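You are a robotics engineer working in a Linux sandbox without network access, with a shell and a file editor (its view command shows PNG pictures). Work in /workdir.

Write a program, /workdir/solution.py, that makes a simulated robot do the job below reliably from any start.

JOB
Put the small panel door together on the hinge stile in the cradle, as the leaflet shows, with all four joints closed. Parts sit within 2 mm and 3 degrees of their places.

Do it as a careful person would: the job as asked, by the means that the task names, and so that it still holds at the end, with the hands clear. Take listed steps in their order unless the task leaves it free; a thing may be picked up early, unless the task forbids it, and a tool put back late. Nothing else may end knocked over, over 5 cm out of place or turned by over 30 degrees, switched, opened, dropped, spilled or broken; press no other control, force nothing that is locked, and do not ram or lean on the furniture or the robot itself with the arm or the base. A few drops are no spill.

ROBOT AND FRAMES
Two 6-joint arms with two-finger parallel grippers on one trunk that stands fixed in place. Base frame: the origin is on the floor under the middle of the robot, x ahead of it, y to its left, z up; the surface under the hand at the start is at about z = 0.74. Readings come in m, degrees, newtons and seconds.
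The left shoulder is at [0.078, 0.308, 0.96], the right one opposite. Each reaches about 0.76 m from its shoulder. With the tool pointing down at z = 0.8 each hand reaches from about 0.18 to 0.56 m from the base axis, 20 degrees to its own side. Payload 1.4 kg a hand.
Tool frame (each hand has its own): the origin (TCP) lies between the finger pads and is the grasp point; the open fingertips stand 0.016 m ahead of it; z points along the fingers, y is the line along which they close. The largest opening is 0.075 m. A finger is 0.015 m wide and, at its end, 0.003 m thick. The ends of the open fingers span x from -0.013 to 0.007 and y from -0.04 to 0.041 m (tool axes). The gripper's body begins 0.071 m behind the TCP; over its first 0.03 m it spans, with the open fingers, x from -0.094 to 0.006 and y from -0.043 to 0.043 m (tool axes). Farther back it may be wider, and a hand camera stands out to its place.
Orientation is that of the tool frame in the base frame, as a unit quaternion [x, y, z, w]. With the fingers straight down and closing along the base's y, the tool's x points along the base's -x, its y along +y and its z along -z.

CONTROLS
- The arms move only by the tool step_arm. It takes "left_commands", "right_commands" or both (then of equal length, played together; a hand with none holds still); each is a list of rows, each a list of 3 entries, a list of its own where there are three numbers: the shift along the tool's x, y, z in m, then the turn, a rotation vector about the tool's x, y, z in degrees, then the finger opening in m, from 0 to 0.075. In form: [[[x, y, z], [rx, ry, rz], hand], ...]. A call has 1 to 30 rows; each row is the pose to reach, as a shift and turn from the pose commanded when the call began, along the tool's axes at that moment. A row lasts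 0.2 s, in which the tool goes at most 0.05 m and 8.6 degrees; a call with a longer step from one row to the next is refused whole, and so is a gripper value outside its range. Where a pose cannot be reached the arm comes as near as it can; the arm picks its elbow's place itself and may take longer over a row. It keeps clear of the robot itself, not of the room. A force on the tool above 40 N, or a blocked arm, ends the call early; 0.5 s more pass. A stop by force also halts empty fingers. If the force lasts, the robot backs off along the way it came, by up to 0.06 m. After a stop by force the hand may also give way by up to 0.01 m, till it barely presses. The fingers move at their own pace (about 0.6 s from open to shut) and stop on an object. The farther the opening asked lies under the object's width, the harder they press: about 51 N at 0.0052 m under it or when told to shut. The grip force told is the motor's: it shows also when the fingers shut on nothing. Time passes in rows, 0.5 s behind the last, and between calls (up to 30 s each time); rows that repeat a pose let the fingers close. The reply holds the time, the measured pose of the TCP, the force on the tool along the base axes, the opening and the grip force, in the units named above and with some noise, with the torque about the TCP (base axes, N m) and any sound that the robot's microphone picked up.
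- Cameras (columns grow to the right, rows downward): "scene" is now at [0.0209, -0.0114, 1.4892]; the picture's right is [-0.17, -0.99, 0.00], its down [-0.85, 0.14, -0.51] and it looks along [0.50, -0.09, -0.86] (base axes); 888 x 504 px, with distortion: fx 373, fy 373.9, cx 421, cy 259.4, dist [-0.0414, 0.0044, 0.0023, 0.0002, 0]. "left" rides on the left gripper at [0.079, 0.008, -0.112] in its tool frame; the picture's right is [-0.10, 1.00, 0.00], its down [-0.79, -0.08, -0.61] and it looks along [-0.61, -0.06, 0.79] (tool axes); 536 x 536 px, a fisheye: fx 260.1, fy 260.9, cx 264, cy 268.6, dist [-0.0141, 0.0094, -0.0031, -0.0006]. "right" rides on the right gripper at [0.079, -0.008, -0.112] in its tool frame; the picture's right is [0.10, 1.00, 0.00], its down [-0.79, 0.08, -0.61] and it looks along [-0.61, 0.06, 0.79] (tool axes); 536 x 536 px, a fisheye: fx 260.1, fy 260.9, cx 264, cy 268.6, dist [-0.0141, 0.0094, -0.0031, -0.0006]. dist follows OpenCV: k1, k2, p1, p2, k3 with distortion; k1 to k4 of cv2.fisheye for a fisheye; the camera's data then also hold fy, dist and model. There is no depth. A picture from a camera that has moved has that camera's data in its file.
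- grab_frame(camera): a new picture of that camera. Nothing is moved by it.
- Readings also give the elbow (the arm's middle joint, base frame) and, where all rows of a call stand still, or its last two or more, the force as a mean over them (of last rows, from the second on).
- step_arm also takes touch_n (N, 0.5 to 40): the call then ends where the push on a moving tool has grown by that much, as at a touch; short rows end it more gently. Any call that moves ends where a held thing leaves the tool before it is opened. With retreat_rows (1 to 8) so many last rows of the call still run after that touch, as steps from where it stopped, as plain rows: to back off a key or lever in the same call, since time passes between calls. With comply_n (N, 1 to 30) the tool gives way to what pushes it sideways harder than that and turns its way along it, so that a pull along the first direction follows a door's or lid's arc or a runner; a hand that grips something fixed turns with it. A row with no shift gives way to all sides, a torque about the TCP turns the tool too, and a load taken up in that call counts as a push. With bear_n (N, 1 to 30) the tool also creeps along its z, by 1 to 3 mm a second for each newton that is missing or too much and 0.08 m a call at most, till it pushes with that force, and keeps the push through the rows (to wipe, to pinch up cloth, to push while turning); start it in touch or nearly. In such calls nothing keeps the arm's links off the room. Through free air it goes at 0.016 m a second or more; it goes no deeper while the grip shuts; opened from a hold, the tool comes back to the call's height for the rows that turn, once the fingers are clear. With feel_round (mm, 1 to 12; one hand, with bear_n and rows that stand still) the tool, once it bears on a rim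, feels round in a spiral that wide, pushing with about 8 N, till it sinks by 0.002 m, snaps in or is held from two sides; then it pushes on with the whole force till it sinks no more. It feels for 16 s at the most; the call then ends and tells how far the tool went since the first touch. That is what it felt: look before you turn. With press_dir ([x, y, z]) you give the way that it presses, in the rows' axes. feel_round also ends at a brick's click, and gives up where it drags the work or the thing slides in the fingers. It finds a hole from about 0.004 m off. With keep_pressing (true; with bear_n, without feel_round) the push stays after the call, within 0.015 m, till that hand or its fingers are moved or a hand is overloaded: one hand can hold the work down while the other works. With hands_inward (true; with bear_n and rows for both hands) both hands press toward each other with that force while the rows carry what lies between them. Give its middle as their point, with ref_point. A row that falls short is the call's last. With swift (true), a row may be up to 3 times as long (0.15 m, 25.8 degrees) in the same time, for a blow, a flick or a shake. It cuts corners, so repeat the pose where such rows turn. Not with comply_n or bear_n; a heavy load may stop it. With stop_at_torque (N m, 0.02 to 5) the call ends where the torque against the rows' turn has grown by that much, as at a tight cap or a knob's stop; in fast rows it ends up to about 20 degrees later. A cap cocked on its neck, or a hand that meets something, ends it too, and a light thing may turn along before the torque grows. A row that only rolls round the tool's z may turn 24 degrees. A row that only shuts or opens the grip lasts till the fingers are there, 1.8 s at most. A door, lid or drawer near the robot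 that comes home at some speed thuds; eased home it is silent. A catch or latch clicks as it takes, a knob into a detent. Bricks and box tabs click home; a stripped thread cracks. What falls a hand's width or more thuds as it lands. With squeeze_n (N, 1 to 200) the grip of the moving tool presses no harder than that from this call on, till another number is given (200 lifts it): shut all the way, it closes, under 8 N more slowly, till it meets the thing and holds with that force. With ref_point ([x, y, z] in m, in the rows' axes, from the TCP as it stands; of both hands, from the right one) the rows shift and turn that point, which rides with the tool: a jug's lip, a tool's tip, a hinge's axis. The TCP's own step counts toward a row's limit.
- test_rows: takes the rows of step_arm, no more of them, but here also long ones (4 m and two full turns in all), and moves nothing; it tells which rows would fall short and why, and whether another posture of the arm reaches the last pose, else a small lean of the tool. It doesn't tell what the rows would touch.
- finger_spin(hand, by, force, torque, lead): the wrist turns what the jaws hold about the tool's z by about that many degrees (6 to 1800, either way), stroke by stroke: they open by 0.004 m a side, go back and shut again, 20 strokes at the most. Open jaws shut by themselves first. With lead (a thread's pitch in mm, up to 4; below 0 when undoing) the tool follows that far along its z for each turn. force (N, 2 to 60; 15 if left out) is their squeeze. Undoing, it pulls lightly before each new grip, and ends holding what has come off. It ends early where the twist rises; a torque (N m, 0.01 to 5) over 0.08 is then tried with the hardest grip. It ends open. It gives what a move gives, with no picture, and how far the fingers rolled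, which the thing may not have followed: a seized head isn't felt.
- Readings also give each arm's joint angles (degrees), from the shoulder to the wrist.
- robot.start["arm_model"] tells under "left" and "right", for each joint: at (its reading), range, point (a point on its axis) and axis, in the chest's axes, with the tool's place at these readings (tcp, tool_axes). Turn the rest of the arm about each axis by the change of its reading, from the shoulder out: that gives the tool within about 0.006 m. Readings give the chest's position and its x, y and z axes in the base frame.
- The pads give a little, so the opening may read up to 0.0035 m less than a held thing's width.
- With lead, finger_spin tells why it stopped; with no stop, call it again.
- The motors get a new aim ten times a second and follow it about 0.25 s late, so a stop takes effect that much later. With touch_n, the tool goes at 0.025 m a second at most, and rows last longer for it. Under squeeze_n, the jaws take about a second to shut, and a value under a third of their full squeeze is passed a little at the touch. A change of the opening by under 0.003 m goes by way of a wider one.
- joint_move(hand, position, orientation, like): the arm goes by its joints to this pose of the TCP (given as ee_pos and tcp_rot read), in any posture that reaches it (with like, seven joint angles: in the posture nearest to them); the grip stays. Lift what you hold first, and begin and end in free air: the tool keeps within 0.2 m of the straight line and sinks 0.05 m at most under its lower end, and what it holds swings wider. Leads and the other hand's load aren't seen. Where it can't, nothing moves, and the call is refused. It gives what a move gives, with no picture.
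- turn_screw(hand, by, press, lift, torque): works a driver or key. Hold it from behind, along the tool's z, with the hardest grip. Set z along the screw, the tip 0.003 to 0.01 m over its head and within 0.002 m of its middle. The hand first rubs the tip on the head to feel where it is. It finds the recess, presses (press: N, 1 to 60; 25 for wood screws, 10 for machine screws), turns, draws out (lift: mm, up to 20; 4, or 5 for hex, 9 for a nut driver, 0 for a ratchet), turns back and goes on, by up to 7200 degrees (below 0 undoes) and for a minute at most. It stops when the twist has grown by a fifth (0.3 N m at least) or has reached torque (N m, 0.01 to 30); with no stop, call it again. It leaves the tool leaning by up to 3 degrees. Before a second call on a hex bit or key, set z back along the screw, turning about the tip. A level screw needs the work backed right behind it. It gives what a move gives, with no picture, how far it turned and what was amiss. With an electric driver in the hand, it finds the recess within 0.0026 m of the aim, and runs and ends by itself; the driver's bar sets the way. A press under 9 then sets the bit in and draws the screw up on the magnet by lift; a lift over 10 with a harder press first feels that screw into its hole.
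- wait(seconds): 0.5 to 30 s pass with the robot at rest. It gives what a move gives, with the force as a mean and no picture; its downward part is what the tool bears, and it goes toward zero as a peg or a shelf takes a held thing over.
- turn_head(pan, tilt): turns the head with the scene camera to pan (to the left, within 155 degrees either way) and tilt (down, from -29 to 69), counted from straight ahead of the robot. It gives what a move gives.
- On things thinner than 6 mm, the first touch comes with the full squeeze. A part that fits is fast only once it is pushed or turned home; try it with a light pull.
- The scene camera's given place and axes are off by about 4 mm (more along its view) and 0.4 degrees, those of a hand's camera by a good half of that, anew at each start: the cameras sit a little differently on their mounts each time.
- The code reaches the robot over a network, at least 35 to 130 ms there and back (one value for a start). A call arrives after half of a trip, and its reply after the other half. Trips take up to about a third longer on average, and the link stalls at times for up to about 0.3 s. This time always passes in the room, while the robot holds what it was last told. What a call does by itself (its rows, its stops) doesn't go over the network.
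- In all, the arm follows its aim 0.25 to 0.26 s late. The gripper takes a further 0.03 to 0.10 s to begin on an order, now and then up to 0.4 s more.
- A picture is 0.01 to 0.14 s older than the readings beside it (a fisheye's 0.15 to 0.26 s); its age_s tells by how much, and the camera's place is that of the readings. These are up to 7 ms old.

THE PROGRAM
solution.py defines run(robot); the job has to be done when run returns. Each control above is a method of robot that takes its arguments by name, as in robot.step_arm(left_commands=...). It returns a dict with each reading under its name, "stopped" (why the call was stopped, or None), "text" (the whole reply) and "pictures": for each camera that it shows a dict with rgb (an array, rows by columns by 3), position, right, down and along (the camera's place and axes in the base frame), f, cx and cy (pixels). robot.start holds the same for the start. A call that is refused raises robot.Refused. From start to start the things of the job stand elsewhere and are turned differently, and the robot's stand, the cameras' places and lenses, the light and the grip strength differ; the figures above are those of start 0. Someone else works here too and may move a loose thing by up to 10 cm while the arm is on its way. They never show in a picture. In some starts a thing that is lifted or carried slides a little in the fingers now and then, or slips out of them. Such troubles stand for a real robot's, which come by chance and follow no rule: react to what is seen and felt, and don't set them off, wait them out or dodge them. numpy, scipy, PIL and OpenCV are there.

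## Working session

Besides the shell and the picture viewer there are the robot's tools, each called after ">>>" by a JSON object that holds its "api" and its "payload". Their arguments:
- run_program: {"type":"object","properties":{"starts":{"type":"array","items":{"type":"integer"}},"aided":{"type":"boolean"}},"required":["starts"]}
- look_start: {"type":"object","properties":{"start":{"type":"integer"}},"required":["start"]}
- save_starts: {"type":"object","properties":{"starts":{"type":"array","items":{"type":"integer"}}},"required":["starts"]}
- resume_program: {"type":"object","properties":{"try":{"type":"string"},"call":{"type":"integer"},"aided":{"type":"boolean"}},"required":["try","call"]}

Start 0 reads:
time: 0.0
left_ee_pos: [0.2933, 0.4169, 0.9804]
left_tcp_rot: [-0.002, 1.0, 0.006, 0.0]
left_ft_force: [1.0, -0.2, -0.1]
left_moment: [0.0, -0.02, -0.01]
left_grip_width: 0.0749
left_grip_force: 0.1
left_joint angles: [-22.5, 6.0, 0.0, 98.2, 75.6, 90.7, -22.3]
left_elbow: [0.106, 0.3166, 1.2235]
right_ee_pos: [0.3394, -0.201, 0.9837]
right_tcp_rot: [-0.001, 1.0, 0.005, 0.003]
right_ft_force: [0.2, -0.3, 0.1]
right_moment: [0.02, 0.02, 0.04]
right_grip_width: 0.0754
right_grip_force: 0.0
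right_joint angles: [16.8, 14.1, 0.0, 87.7, 77.7, 89.5, 16.7]
right_elbow: [0.1387, -0.2761, 1.2154]
chest position: [-0.0002, -0.0, 0.96]
chest axes: [[1.0, -0.0004, 0.0], [0.0004, 1.0, 0.0], [0.0, 0.0, 1.0]]
head pan, tilt: [-9.6, 59.4]
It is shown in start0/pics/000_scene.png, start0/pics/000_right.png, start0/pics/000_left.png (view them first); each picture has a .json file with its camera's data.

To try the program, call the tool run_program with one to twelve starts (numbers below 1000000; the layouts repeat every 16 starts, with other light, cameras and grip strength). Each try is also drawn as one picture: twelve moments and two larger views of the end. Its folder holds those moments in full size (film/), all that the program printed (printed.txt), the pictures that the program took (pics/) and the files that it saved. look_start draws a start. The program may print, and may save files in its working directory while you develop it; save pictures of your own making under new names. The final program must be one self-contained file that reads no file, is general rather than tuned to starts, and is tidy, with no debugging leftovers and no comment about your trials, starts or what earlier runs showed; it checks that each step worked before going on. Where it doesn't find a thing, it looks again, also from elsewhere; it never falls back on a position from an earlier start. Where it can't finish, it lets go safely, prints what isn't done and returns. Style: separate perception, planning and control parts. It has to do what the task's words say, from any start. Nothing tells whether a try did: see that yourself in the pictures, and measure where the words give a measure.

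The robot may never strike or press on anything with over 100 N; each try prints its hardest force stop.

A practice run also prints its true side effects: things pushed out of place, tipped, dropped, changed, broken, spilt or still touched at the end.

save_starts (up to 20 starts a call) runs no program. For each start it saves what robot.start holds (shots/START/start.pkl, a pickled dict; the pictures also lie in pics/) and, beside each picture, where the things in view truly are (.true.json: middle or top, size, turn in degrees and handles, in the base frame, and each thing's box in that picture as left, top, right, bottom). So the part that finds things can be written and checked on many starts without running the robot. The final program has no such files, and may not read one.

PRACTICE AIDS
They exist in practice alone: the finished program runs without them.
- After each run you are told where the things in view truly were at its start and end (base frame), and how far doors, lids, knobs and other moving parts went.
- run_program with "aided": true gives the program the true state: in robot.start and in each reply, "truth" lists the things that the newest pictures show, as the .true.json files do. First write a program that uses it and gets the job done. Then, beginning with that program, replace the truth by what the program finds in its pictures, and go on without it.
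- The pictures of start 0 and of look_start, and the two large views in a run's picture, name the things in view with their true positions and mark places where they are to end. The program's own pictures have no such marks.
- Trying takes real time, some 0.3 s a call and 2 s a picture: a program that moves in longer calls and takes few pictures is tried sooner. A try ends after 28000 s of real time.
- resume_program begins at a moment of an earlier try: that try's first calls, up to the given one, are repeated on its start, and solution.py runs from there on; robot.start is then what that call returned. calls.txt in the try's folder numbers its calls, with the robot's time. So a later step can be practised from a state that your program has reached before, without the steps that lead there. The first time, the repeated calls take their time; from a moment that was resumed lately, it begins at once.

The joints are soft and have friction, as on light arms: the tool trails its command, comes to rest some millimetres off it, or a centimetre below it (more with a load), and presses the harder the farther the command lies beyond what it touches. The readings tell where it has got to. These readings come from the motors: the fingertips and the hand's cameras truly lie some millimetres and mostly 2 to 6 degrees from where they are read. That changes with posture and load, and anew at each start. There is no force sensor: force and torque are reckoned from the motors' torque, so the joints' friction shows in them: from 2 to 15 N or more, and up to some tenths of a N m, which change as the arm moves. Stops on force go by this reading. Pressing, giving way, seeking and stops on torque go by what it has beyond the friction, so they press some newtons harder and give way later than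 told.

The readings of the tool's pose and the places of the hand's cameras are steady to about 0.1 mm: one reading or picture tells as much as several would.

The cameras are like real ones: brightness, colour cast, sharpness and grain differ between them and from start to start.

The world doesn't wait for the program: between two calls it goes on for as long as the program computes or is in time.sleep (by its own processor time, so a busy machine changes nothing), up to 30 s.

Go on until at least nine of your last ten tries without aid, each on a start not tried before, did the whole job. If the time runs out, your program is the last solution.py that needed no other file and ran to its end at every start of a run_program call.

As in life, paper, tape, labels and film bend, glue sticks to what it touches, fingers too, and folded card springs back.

```bash
cd /workdir; ls -laR . | head -50; cat start0/pics/*.json; nproc; free -g
```

```text
.:
total 16
drwxr-xr-x  4 agent agent 4096 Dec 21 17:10 .
drwxr-xr-x 22 root  root  4096 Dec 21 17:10 ..
drwxr-xr-x  2 agent agent 4096 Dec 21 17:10 pics
drwxr-xr-x  3 agent agent 4096 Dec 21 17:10 start0

./pics:
total 8
drwxr-xr-x 2 agent agent 4096 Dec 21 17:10 .
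drwxr-xr-x 4 agent agent 4096 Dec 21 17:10 ..

./start0:
total 12
drwxr-xr-x 3 agent agent 4096 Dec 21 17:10 .
drwxr-xr-x 4 agent agent 4096 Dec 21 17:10 ..
drwxr-xr-x 2 agent agent 4096 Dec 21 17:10 pics

./start0/pics:
total 1204
drwxr-xr-x 2 agent agent   4096 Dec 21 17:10 .
drwxr-xr-x 3 agent agent   4096 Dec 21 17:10 ..
-rw-r--r-- 1 agent agent    274 Jan  1  1970 000_left.json
-rw-r--r-- 1 agent agent 328456 Jan  1  1970 000_left.png
-rw-r--r-- 1 agent agent    276 Jan  1  1970 000_right.json
-rw-r--r-- 1 agent agent 342402 Jan  1  1970 000_right.png
-rw-r--r-- 1 agent agent    276 Jan  1  1970 000_scene.json
-rw-r--r-- 1 agent agent 535189 Jan  1  1970 000_scene.png
{"position": [0.2127, 0.4231, 1.0916], "right": [0.0954, 0.9954, 0.0128], "down": [0.788, -0.0833, 0.61], "along": [0.6082, -0.0481, -0.7924], "f": 260.1, "cx": 264.0, "cy": 268.6, "fy": 260.9, "dist": [-0.0141, 0.0094, -0.0031, -0.0006], "model": "fisheye", "age_s": 0.208}{"position": [0.2594, -0.2113, 1.0961], "right": [-0.0972, 0.9952, 0.0102], "down": [0.7846, 0.0704, 0.616], "along": [0.6123, 0.0679, -0.7877], "f": 260.1, "cx": 264.0, "cy": 268.6, "fy": 260.9, "dist": [-0.0141, 0.0094, -0.0031, -0.0006], "model": "fisheye", "age_s": 0.185}{"position": [0.0209, -0.0114, 1.4892], "right": [-0.1672, -0.9859, 0.0], "down": [-0.849, 0.1439, -0.5084], "along": [0.5013, -0.085, -0.8611], "f": 373.0, "cx": 421.0, "cy": 259.4, "fy": 373.9, "dist": [-0.0414, 0.0044, 0.0023, 0.0002, 0], "model": "radial", "age_s": 0.041}2
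               total        used        free      shared  buff/cache   available
Mem:               3           0           3           0           0           3
Swap:              0           0           0
```

View /workdir/start0/pics/000_scene.png

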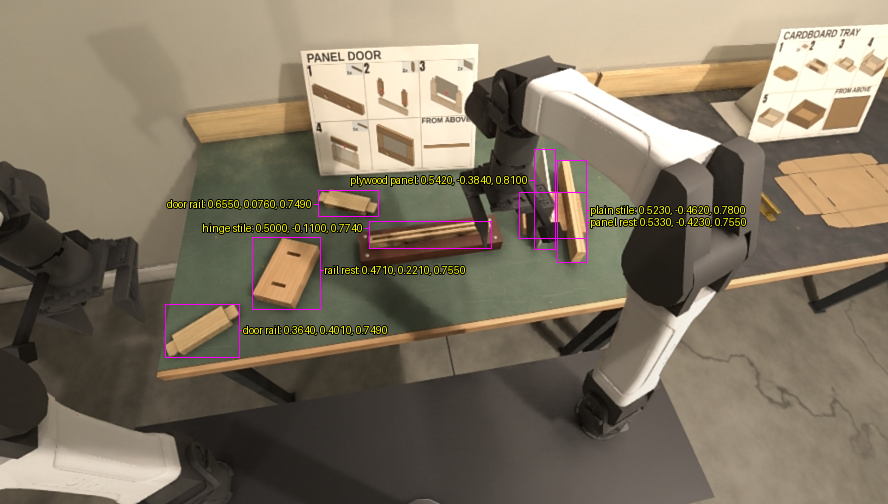

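View /workdir/start0/pics/000_right.png

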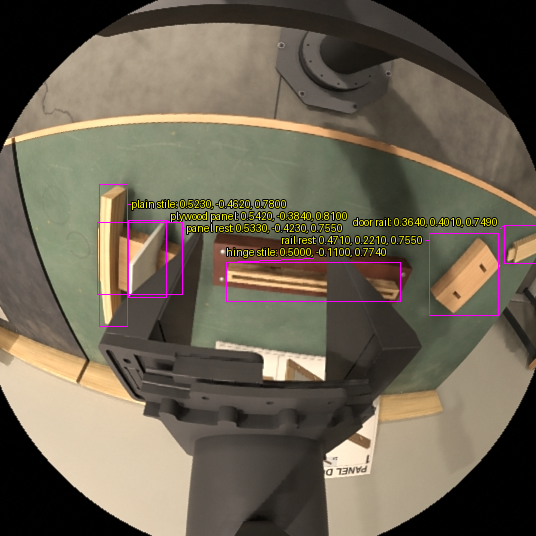

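View /workdir/start0/pics/000_left.png

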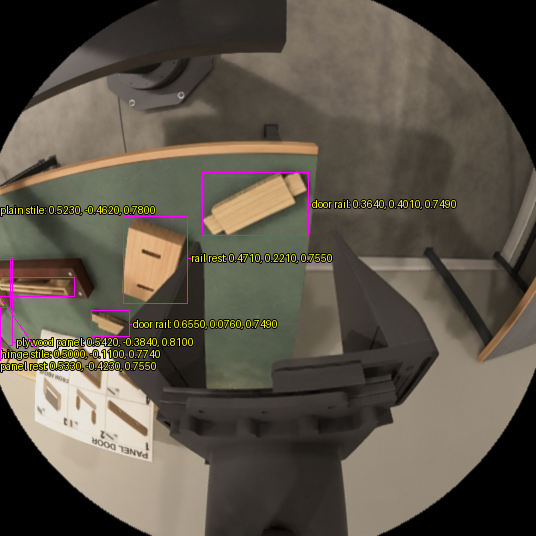

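>>> {"api": "save_starts", "payload": {"starts": [0,1,2,3,4,5,6,7,8,9,10,11,12,13,14,15]}}

```text
shots/0: start.pkl, pics/000_scene.true.json, pics/000_right.true.json, pics/000_left.true.json
shots/1: start.pkl, pics/000_scene.true.json, pics/000_right.true.json, pics/000_left.true.json
shots/2: start.pkl, pics/000_scene.true.json, pics/000_right.true.json, pics/000_left.true.json
shots/3: start.pkl, pics/000_scene.true.json, pics/000_right.true.json, pics/000_left.true.json
shots/4: start.pkl, pics/000_scene.true.json, pics/000_right.true.json, pics/000_left.true.json
shots/5: start.pkl, pics/000_scene.true.json, pics/000_right.true.json, pics/000_left.true.json
shots/6: start.pkl, pics/000_scene.true.json, pics/000_right.true.json, pics/000_left.true.json
shots/7: start.pkl, pics/000_scene.true.json, pics/000_right.true.json, pics/000_left.true.json
shots/8: start.pkl, pics/000_scene.true.json, pics/000_right.true.json, pics/000_left.true.json
shots/9: start.pkl, pics/000_scene.true.json, pics/000_right.true.json, pics/000_left.true.json
shots/10: start.pkl, pics/000_scene.true.json, pics/000_right.true.json, pics/000_left.true.json
shots/11: start.pkl, pics/000_scene.true.json, pics/000_right.true.json, pics/000_left.true.json
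shots/12: start.pkl, pics/000_scene.true.json, pics/000_right.true.json, pics/000_left.true.json
shots/13: start.pkl, pics/000_scene.true.json, pics/000_right.true.json, pics/000_left.true.json
shots/14: start.pkl, pics/000_scene.true.json, pics/000_right.true.json, pics/000_left.true.json
shots/15: start.pkl, pics/000_scene.true.json, pics/000_right.true.json, pics/000_left.true.json
```

```bash
cd /workdir; python3 -c "
from PIL import Image
im=Image.open('start0/pics/000_scene.png').crop((290,35,490,185)).resize((1400,1050),Image.LANCZOS); im.save('/tmp/a.png')"; python3 -c "import cv2,scipy,numpy,sys;print(cv2.__version__,scipy.__version__,numpy.__version__,sys.version)"; pip list 2>/dev/null
```

```text
4.12.0 1.16.1 2.3.5 3.13.15 (main, Aug  5 2026, 12:25:43) [GCC 15.3.0]
```

View /tmp/a.png

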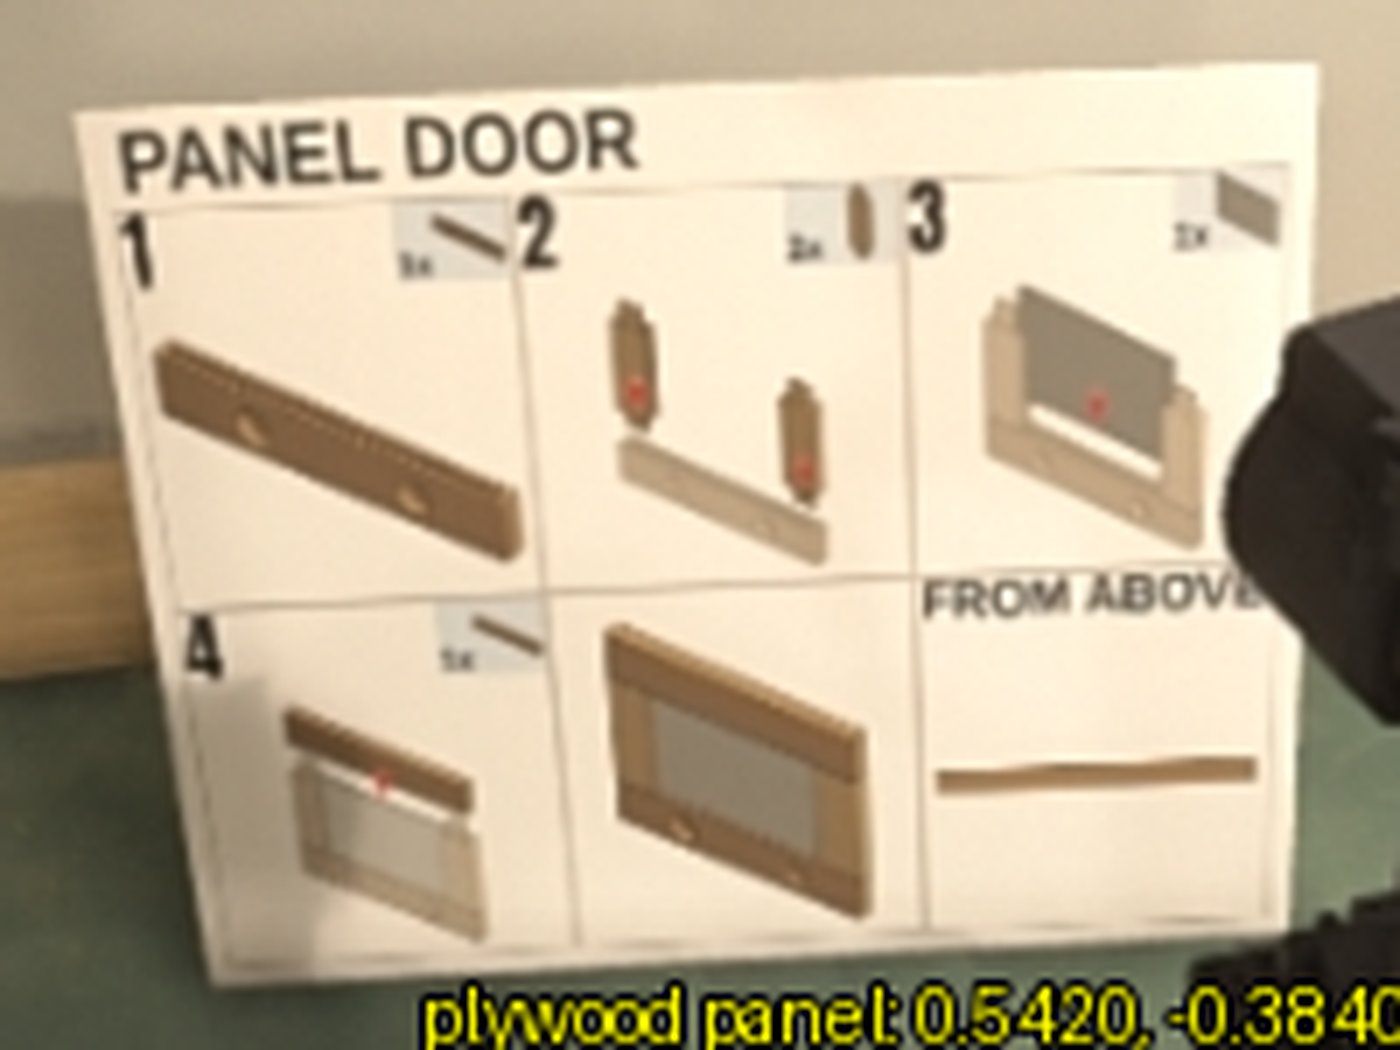

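```bash
cd /workdir; cat shots/0/pics/000_scene.true.json; echo; python3 -c "
import pickle,numpy as np
s=pickle.load(open('shots/0/start.pkl','rb'))
for k,v in s.items():
    if k=='pictures':
        for c,p in v.items(): print(c,{a:(b if a!='rgb' else b.shape) for a,b in p.items()})
    else: print(k,':',v)
"
```

```text
{"time_s": 0.0, "things": [{"name": "door rail", "centre": [0.655, 0.076, 0.749], "size": [0.045, 0.019, 0.154], "yaw": 155.0, "tilt": 90, "foot_top_z": [0.74, 0.759], "box": [318, 190, 378, 216]}, {"name": "door rail", "centre": [0.364, 0.401, 0.749], "size": [0.045, 0.019, 0.154], "yaw": 28.0, "tilt": 90, "foot_top_z": [0.74, 0.759], "box": [165, 304, 239, 357]}, {"name": "plywood panel", "centre": [0.542, -0.384, 0.81], "size": [0.204, 0.006, 0.124], "yaw": -14.0, "tilt": 0, "foot_top_z": [0.748, 0.872], "box": [534, 149, 555, 249]}, {"name": "plain stile", "centre": [0.523, -0.462, 0.78], "size": [0.28, 0.019, 0.045], "yaw": -14.0, "tilt": 180, "foot_top_z": [0.758, 0.803], "box": [557, 160, 586, 262]}, {"name": "hinge stile", "centre": [0.5, -0.11, 0.774], "size": [0.28, 0.019, 0.045], "yaw": -90.0, "tilt": 0, "foot_top_z": [0.752, 0.797], "box": [369, 221, 491, 248]}, {"name": "rail rest", "centre": [0.471, 0.221, 0.755], "size": [0.09, 0.15, 0.03], "yaw": -114.0, "tilt": 0, "foot_top_z": [0.74, 0.77], "box": [252, 237, 320, 309]}, {"name": "panel rest", "centre": [0.533, -0.423, 0.755], "size": [0.12, 0.15, 0.03], "yaw": -14.0, "tilt": 0, "foot_top_z": [0.74, 0.77], "box": [519, 192, 586, 238]}]}
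stopped : None
text : time: 0.0
left_ee_pos: [0.2933, 0.4169, 0.9804]
left_tcp_rot: [-0.002, 1.0, 0.006, 0.0]
left_ft_force: [1.0, -0.2, -0.1]
left_moment: [0.0, -0.02, -0.01]
left_grip_width: 0.0749
left_grip_force: 0.1
left_joint angles: [-22.5, 6.0, 0.0, 98.2, 75.6, 90.7, -22.3]
left_elbow: [0.106, 0.3166, 1.2235]
right_ee_pos: [0.3394, -0.201, 0.9837]
right_tcp_rot: [-0.001, 1.0, 0.005, 0.003]
right_ft_force: [0.2, -0.3, 0.1]
right_moment: [0.02, 0.02, 0.04]
right_grip_width: 0.0754
right_grip_force: 0.0
right_joint angles: [16.8, 14.1, 0.0, 87.7, 77.7, 89.5, 16.7]
right_elbow: [0.1387, -0.2761, 1.2154]
chest position: [-0.0002, -0.0, 0.96]
chest axes: [[1.0, -0.0004, 0.0], [0.0004, 1.0, 0.0], [0.0, 0.0, 1.0]]
head pan, tilt: [-9.6, 59.4]
time : 0.0
left_ee_pos : [0.2933, 0.4169, 0.9804]
left_tcp_rot : [-0.002, 1.0, 0.006, 0.0]
left_ft_force : [1.0, -0.2, -0.1]
left_moment : [0.0, -0.02, -0.01]
left_grip_width : 0.0749
left_grip_force : 0.1
left_joint angles : [-22.5, 6.0, 0.0, 98.2, 75.6, 90.7, -22.3]
left_elbow : [0.106, 0.3166, 1.2235]
right_ee_pos : [0.3394, -0.201, 0.9837]
right_tcp_rot : [-0.001, 1.0, 0.005, 0.003]
right_ft_force : [0.2, -0.3, 0.1]
right_moment : [0.02, 0.02, 0.04]
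right_grip_width : 0.0754
right_grip_force : 0.0
right_joint angles : [16.8, 14.1, 0.0, 87.7, 77.7, 89.5, 16.7]
right_elbow : [0.1387, -0.2761, 1.2154]
chest position : [-0.0002, -0.0, 0.96]
chest axes : [[1.0, -0.0004, 0.0], [0.0004, 1.0, 0.0], [0.0, 0.0, 1.0]]
head pan, tilt : [-9.6, 59.4]
scene {'position': array([ 0.0209, -0.0114,  1.4892]), 'right': array([-0.1672, -0.9859,  0.    ]), 'down': array([-0.849 ,  0.1439, -0.5084]), 'along': array([ 0.5013, -0.085 , -0.8611]), 'f': 373.0, 'cx': 421.0, 'cy': 259.4, 'fy': 373.9, 'dist': array([-0.0414,  0.0044,  0.0023,  0.0002,  0.    ]), 'model': 'radial', 'age_s': 0.041, 'rgb': (504, 888, 3)}
right {'position': array([ 0.2594, -0.2113,  1.0961]), 'right': array([-0.0972,  0.9952,  0.0102]), 'down': array([0.7846, 0.0704, 0.616 ]), 'along': array([ 0.6123,  0.0679, -0.7877]), 'f': 260.1, 'cx': 264.0, 'cy': 268.6, 'fy': 260.9, 'dist': array([-0.0141,  0.0094, -0.0031, -0.0006]), 'model': 'fisheye', 'age_s': 0.185, 'rgb': (536, 536, 3)}
left {'position': array([0.2127, 0.4231, 1.0916]), 'right': array([0.0954, 0.9954, 0.0128]), 'down': array([ 0.788 , -0.0833,  0.61  ]), 'along': array([ 0.6082, -0.0481, -0.7924]), 'f': 260.1, 'cx': 264.0, 'cy': 268.6, 'fy': 260.9, 'dist': array([-0.0141,  0.0094, -0.0031, -0.0006]), 'model': 'fisheye', 'age_s': 0.208, 'rgb': (536, 536, 3)}
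arm_model : {'left': {'at': [-22.55, 6.01, 0.0, 98.21, 75.55, 90.66, -22.34], 'range': [[-148.0, 173.0], [-88.0, 118.0], [0.0, 0.0], [2.0, 175.0], [-88.0, 88.0], [2.0, 178.0], [-118.0, 118.0]], 'point': [[0.06, 0.3, -0.0409], [0.0785, 0.3076, 0.0], [0.0785, 0.3076, 0.0], [0.104, 0.3182, 0.2626], [0.3369, 0.415, 0.2605], [0.3737, 0.4302, 0.1867], [0.3372, 0.4155, 0.1512]], 'axis': [[0.0, 0.0, -1.0], [-0.3835, 0.9236, 0.0], [0.0, 0.0, 0.0], [-0.3835, 0.9236, 0.0], [-0.3835, 0.9236, 0.0], [0.9235, 0.3835, 0.0041], [0.0006, -0.0121, 0.9999]], 'slides': [False, False, False, False, False, False, False], 'tcp': [0.2931, 0.417, 0.0203], 'tool_axes': [[-1.0, -0.0037, 0.0006], [-0.0037, 0.9999, 0.0121], [-0.0006, 0.0121, -0.9999]]}, 'right': {'at': [16.79, 14.13, 0.0, 87.74, 77.71, 89.54, 16.7], 'range': [[-148.0, 173.0], [-88.0, 118.0], [0.0, 0.0], [2.0, 175.0], [-88.0, 88.0], [2.0, 178.0], [-118.0, 118.0]], 'point': [[0.06, -0.3, -0.0409], [0.0791, -0.2942, 0.0], [0.0791, -0.2942, 0.0], [0.1409, -0.2756, 0.256], [0.3822, -0.2028, 0.2643], [0.4206, -0.1912, 0.1906], [0.3829, -0.2023, 0.155]], 'axis': [[0.0, 0.0, 1.0], [-0.2888, 0.9574, 0.0], [0.0, 0.0, 0.0], [-0.2888, 0.9574, 0.0], [-0.2888, 0.9574, 0.0], [-0.9574, -0.2888, -0.0072], [0.0046, 0.0098, -0.9999]], 'slides': [False, False, False, False, False, False, False], 'tcp': [0.3395, -0.2011, 0.0238], 'tool_axes': [[-1.0, -0.0014, -0.0046], [-0.0015, 1.0, 0.0098], [0.0046, 0.0098, -0.9999]]}}
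```

```bash
cd /workdir; python3 -c "
import cv2,numpy as np
for g in range(2):
    ims=[cv2.imread(f'shots/{i}/pics/000_scene.png') for i in range(8*g,8*g+8)]
    m=np.vstack([np.hstack(ims[i:i+2]) for i in range(0,8,2)])
    cv2.imwrite(f'/tmp/m{g}.png',m)
"
```

```text
(no output)
```

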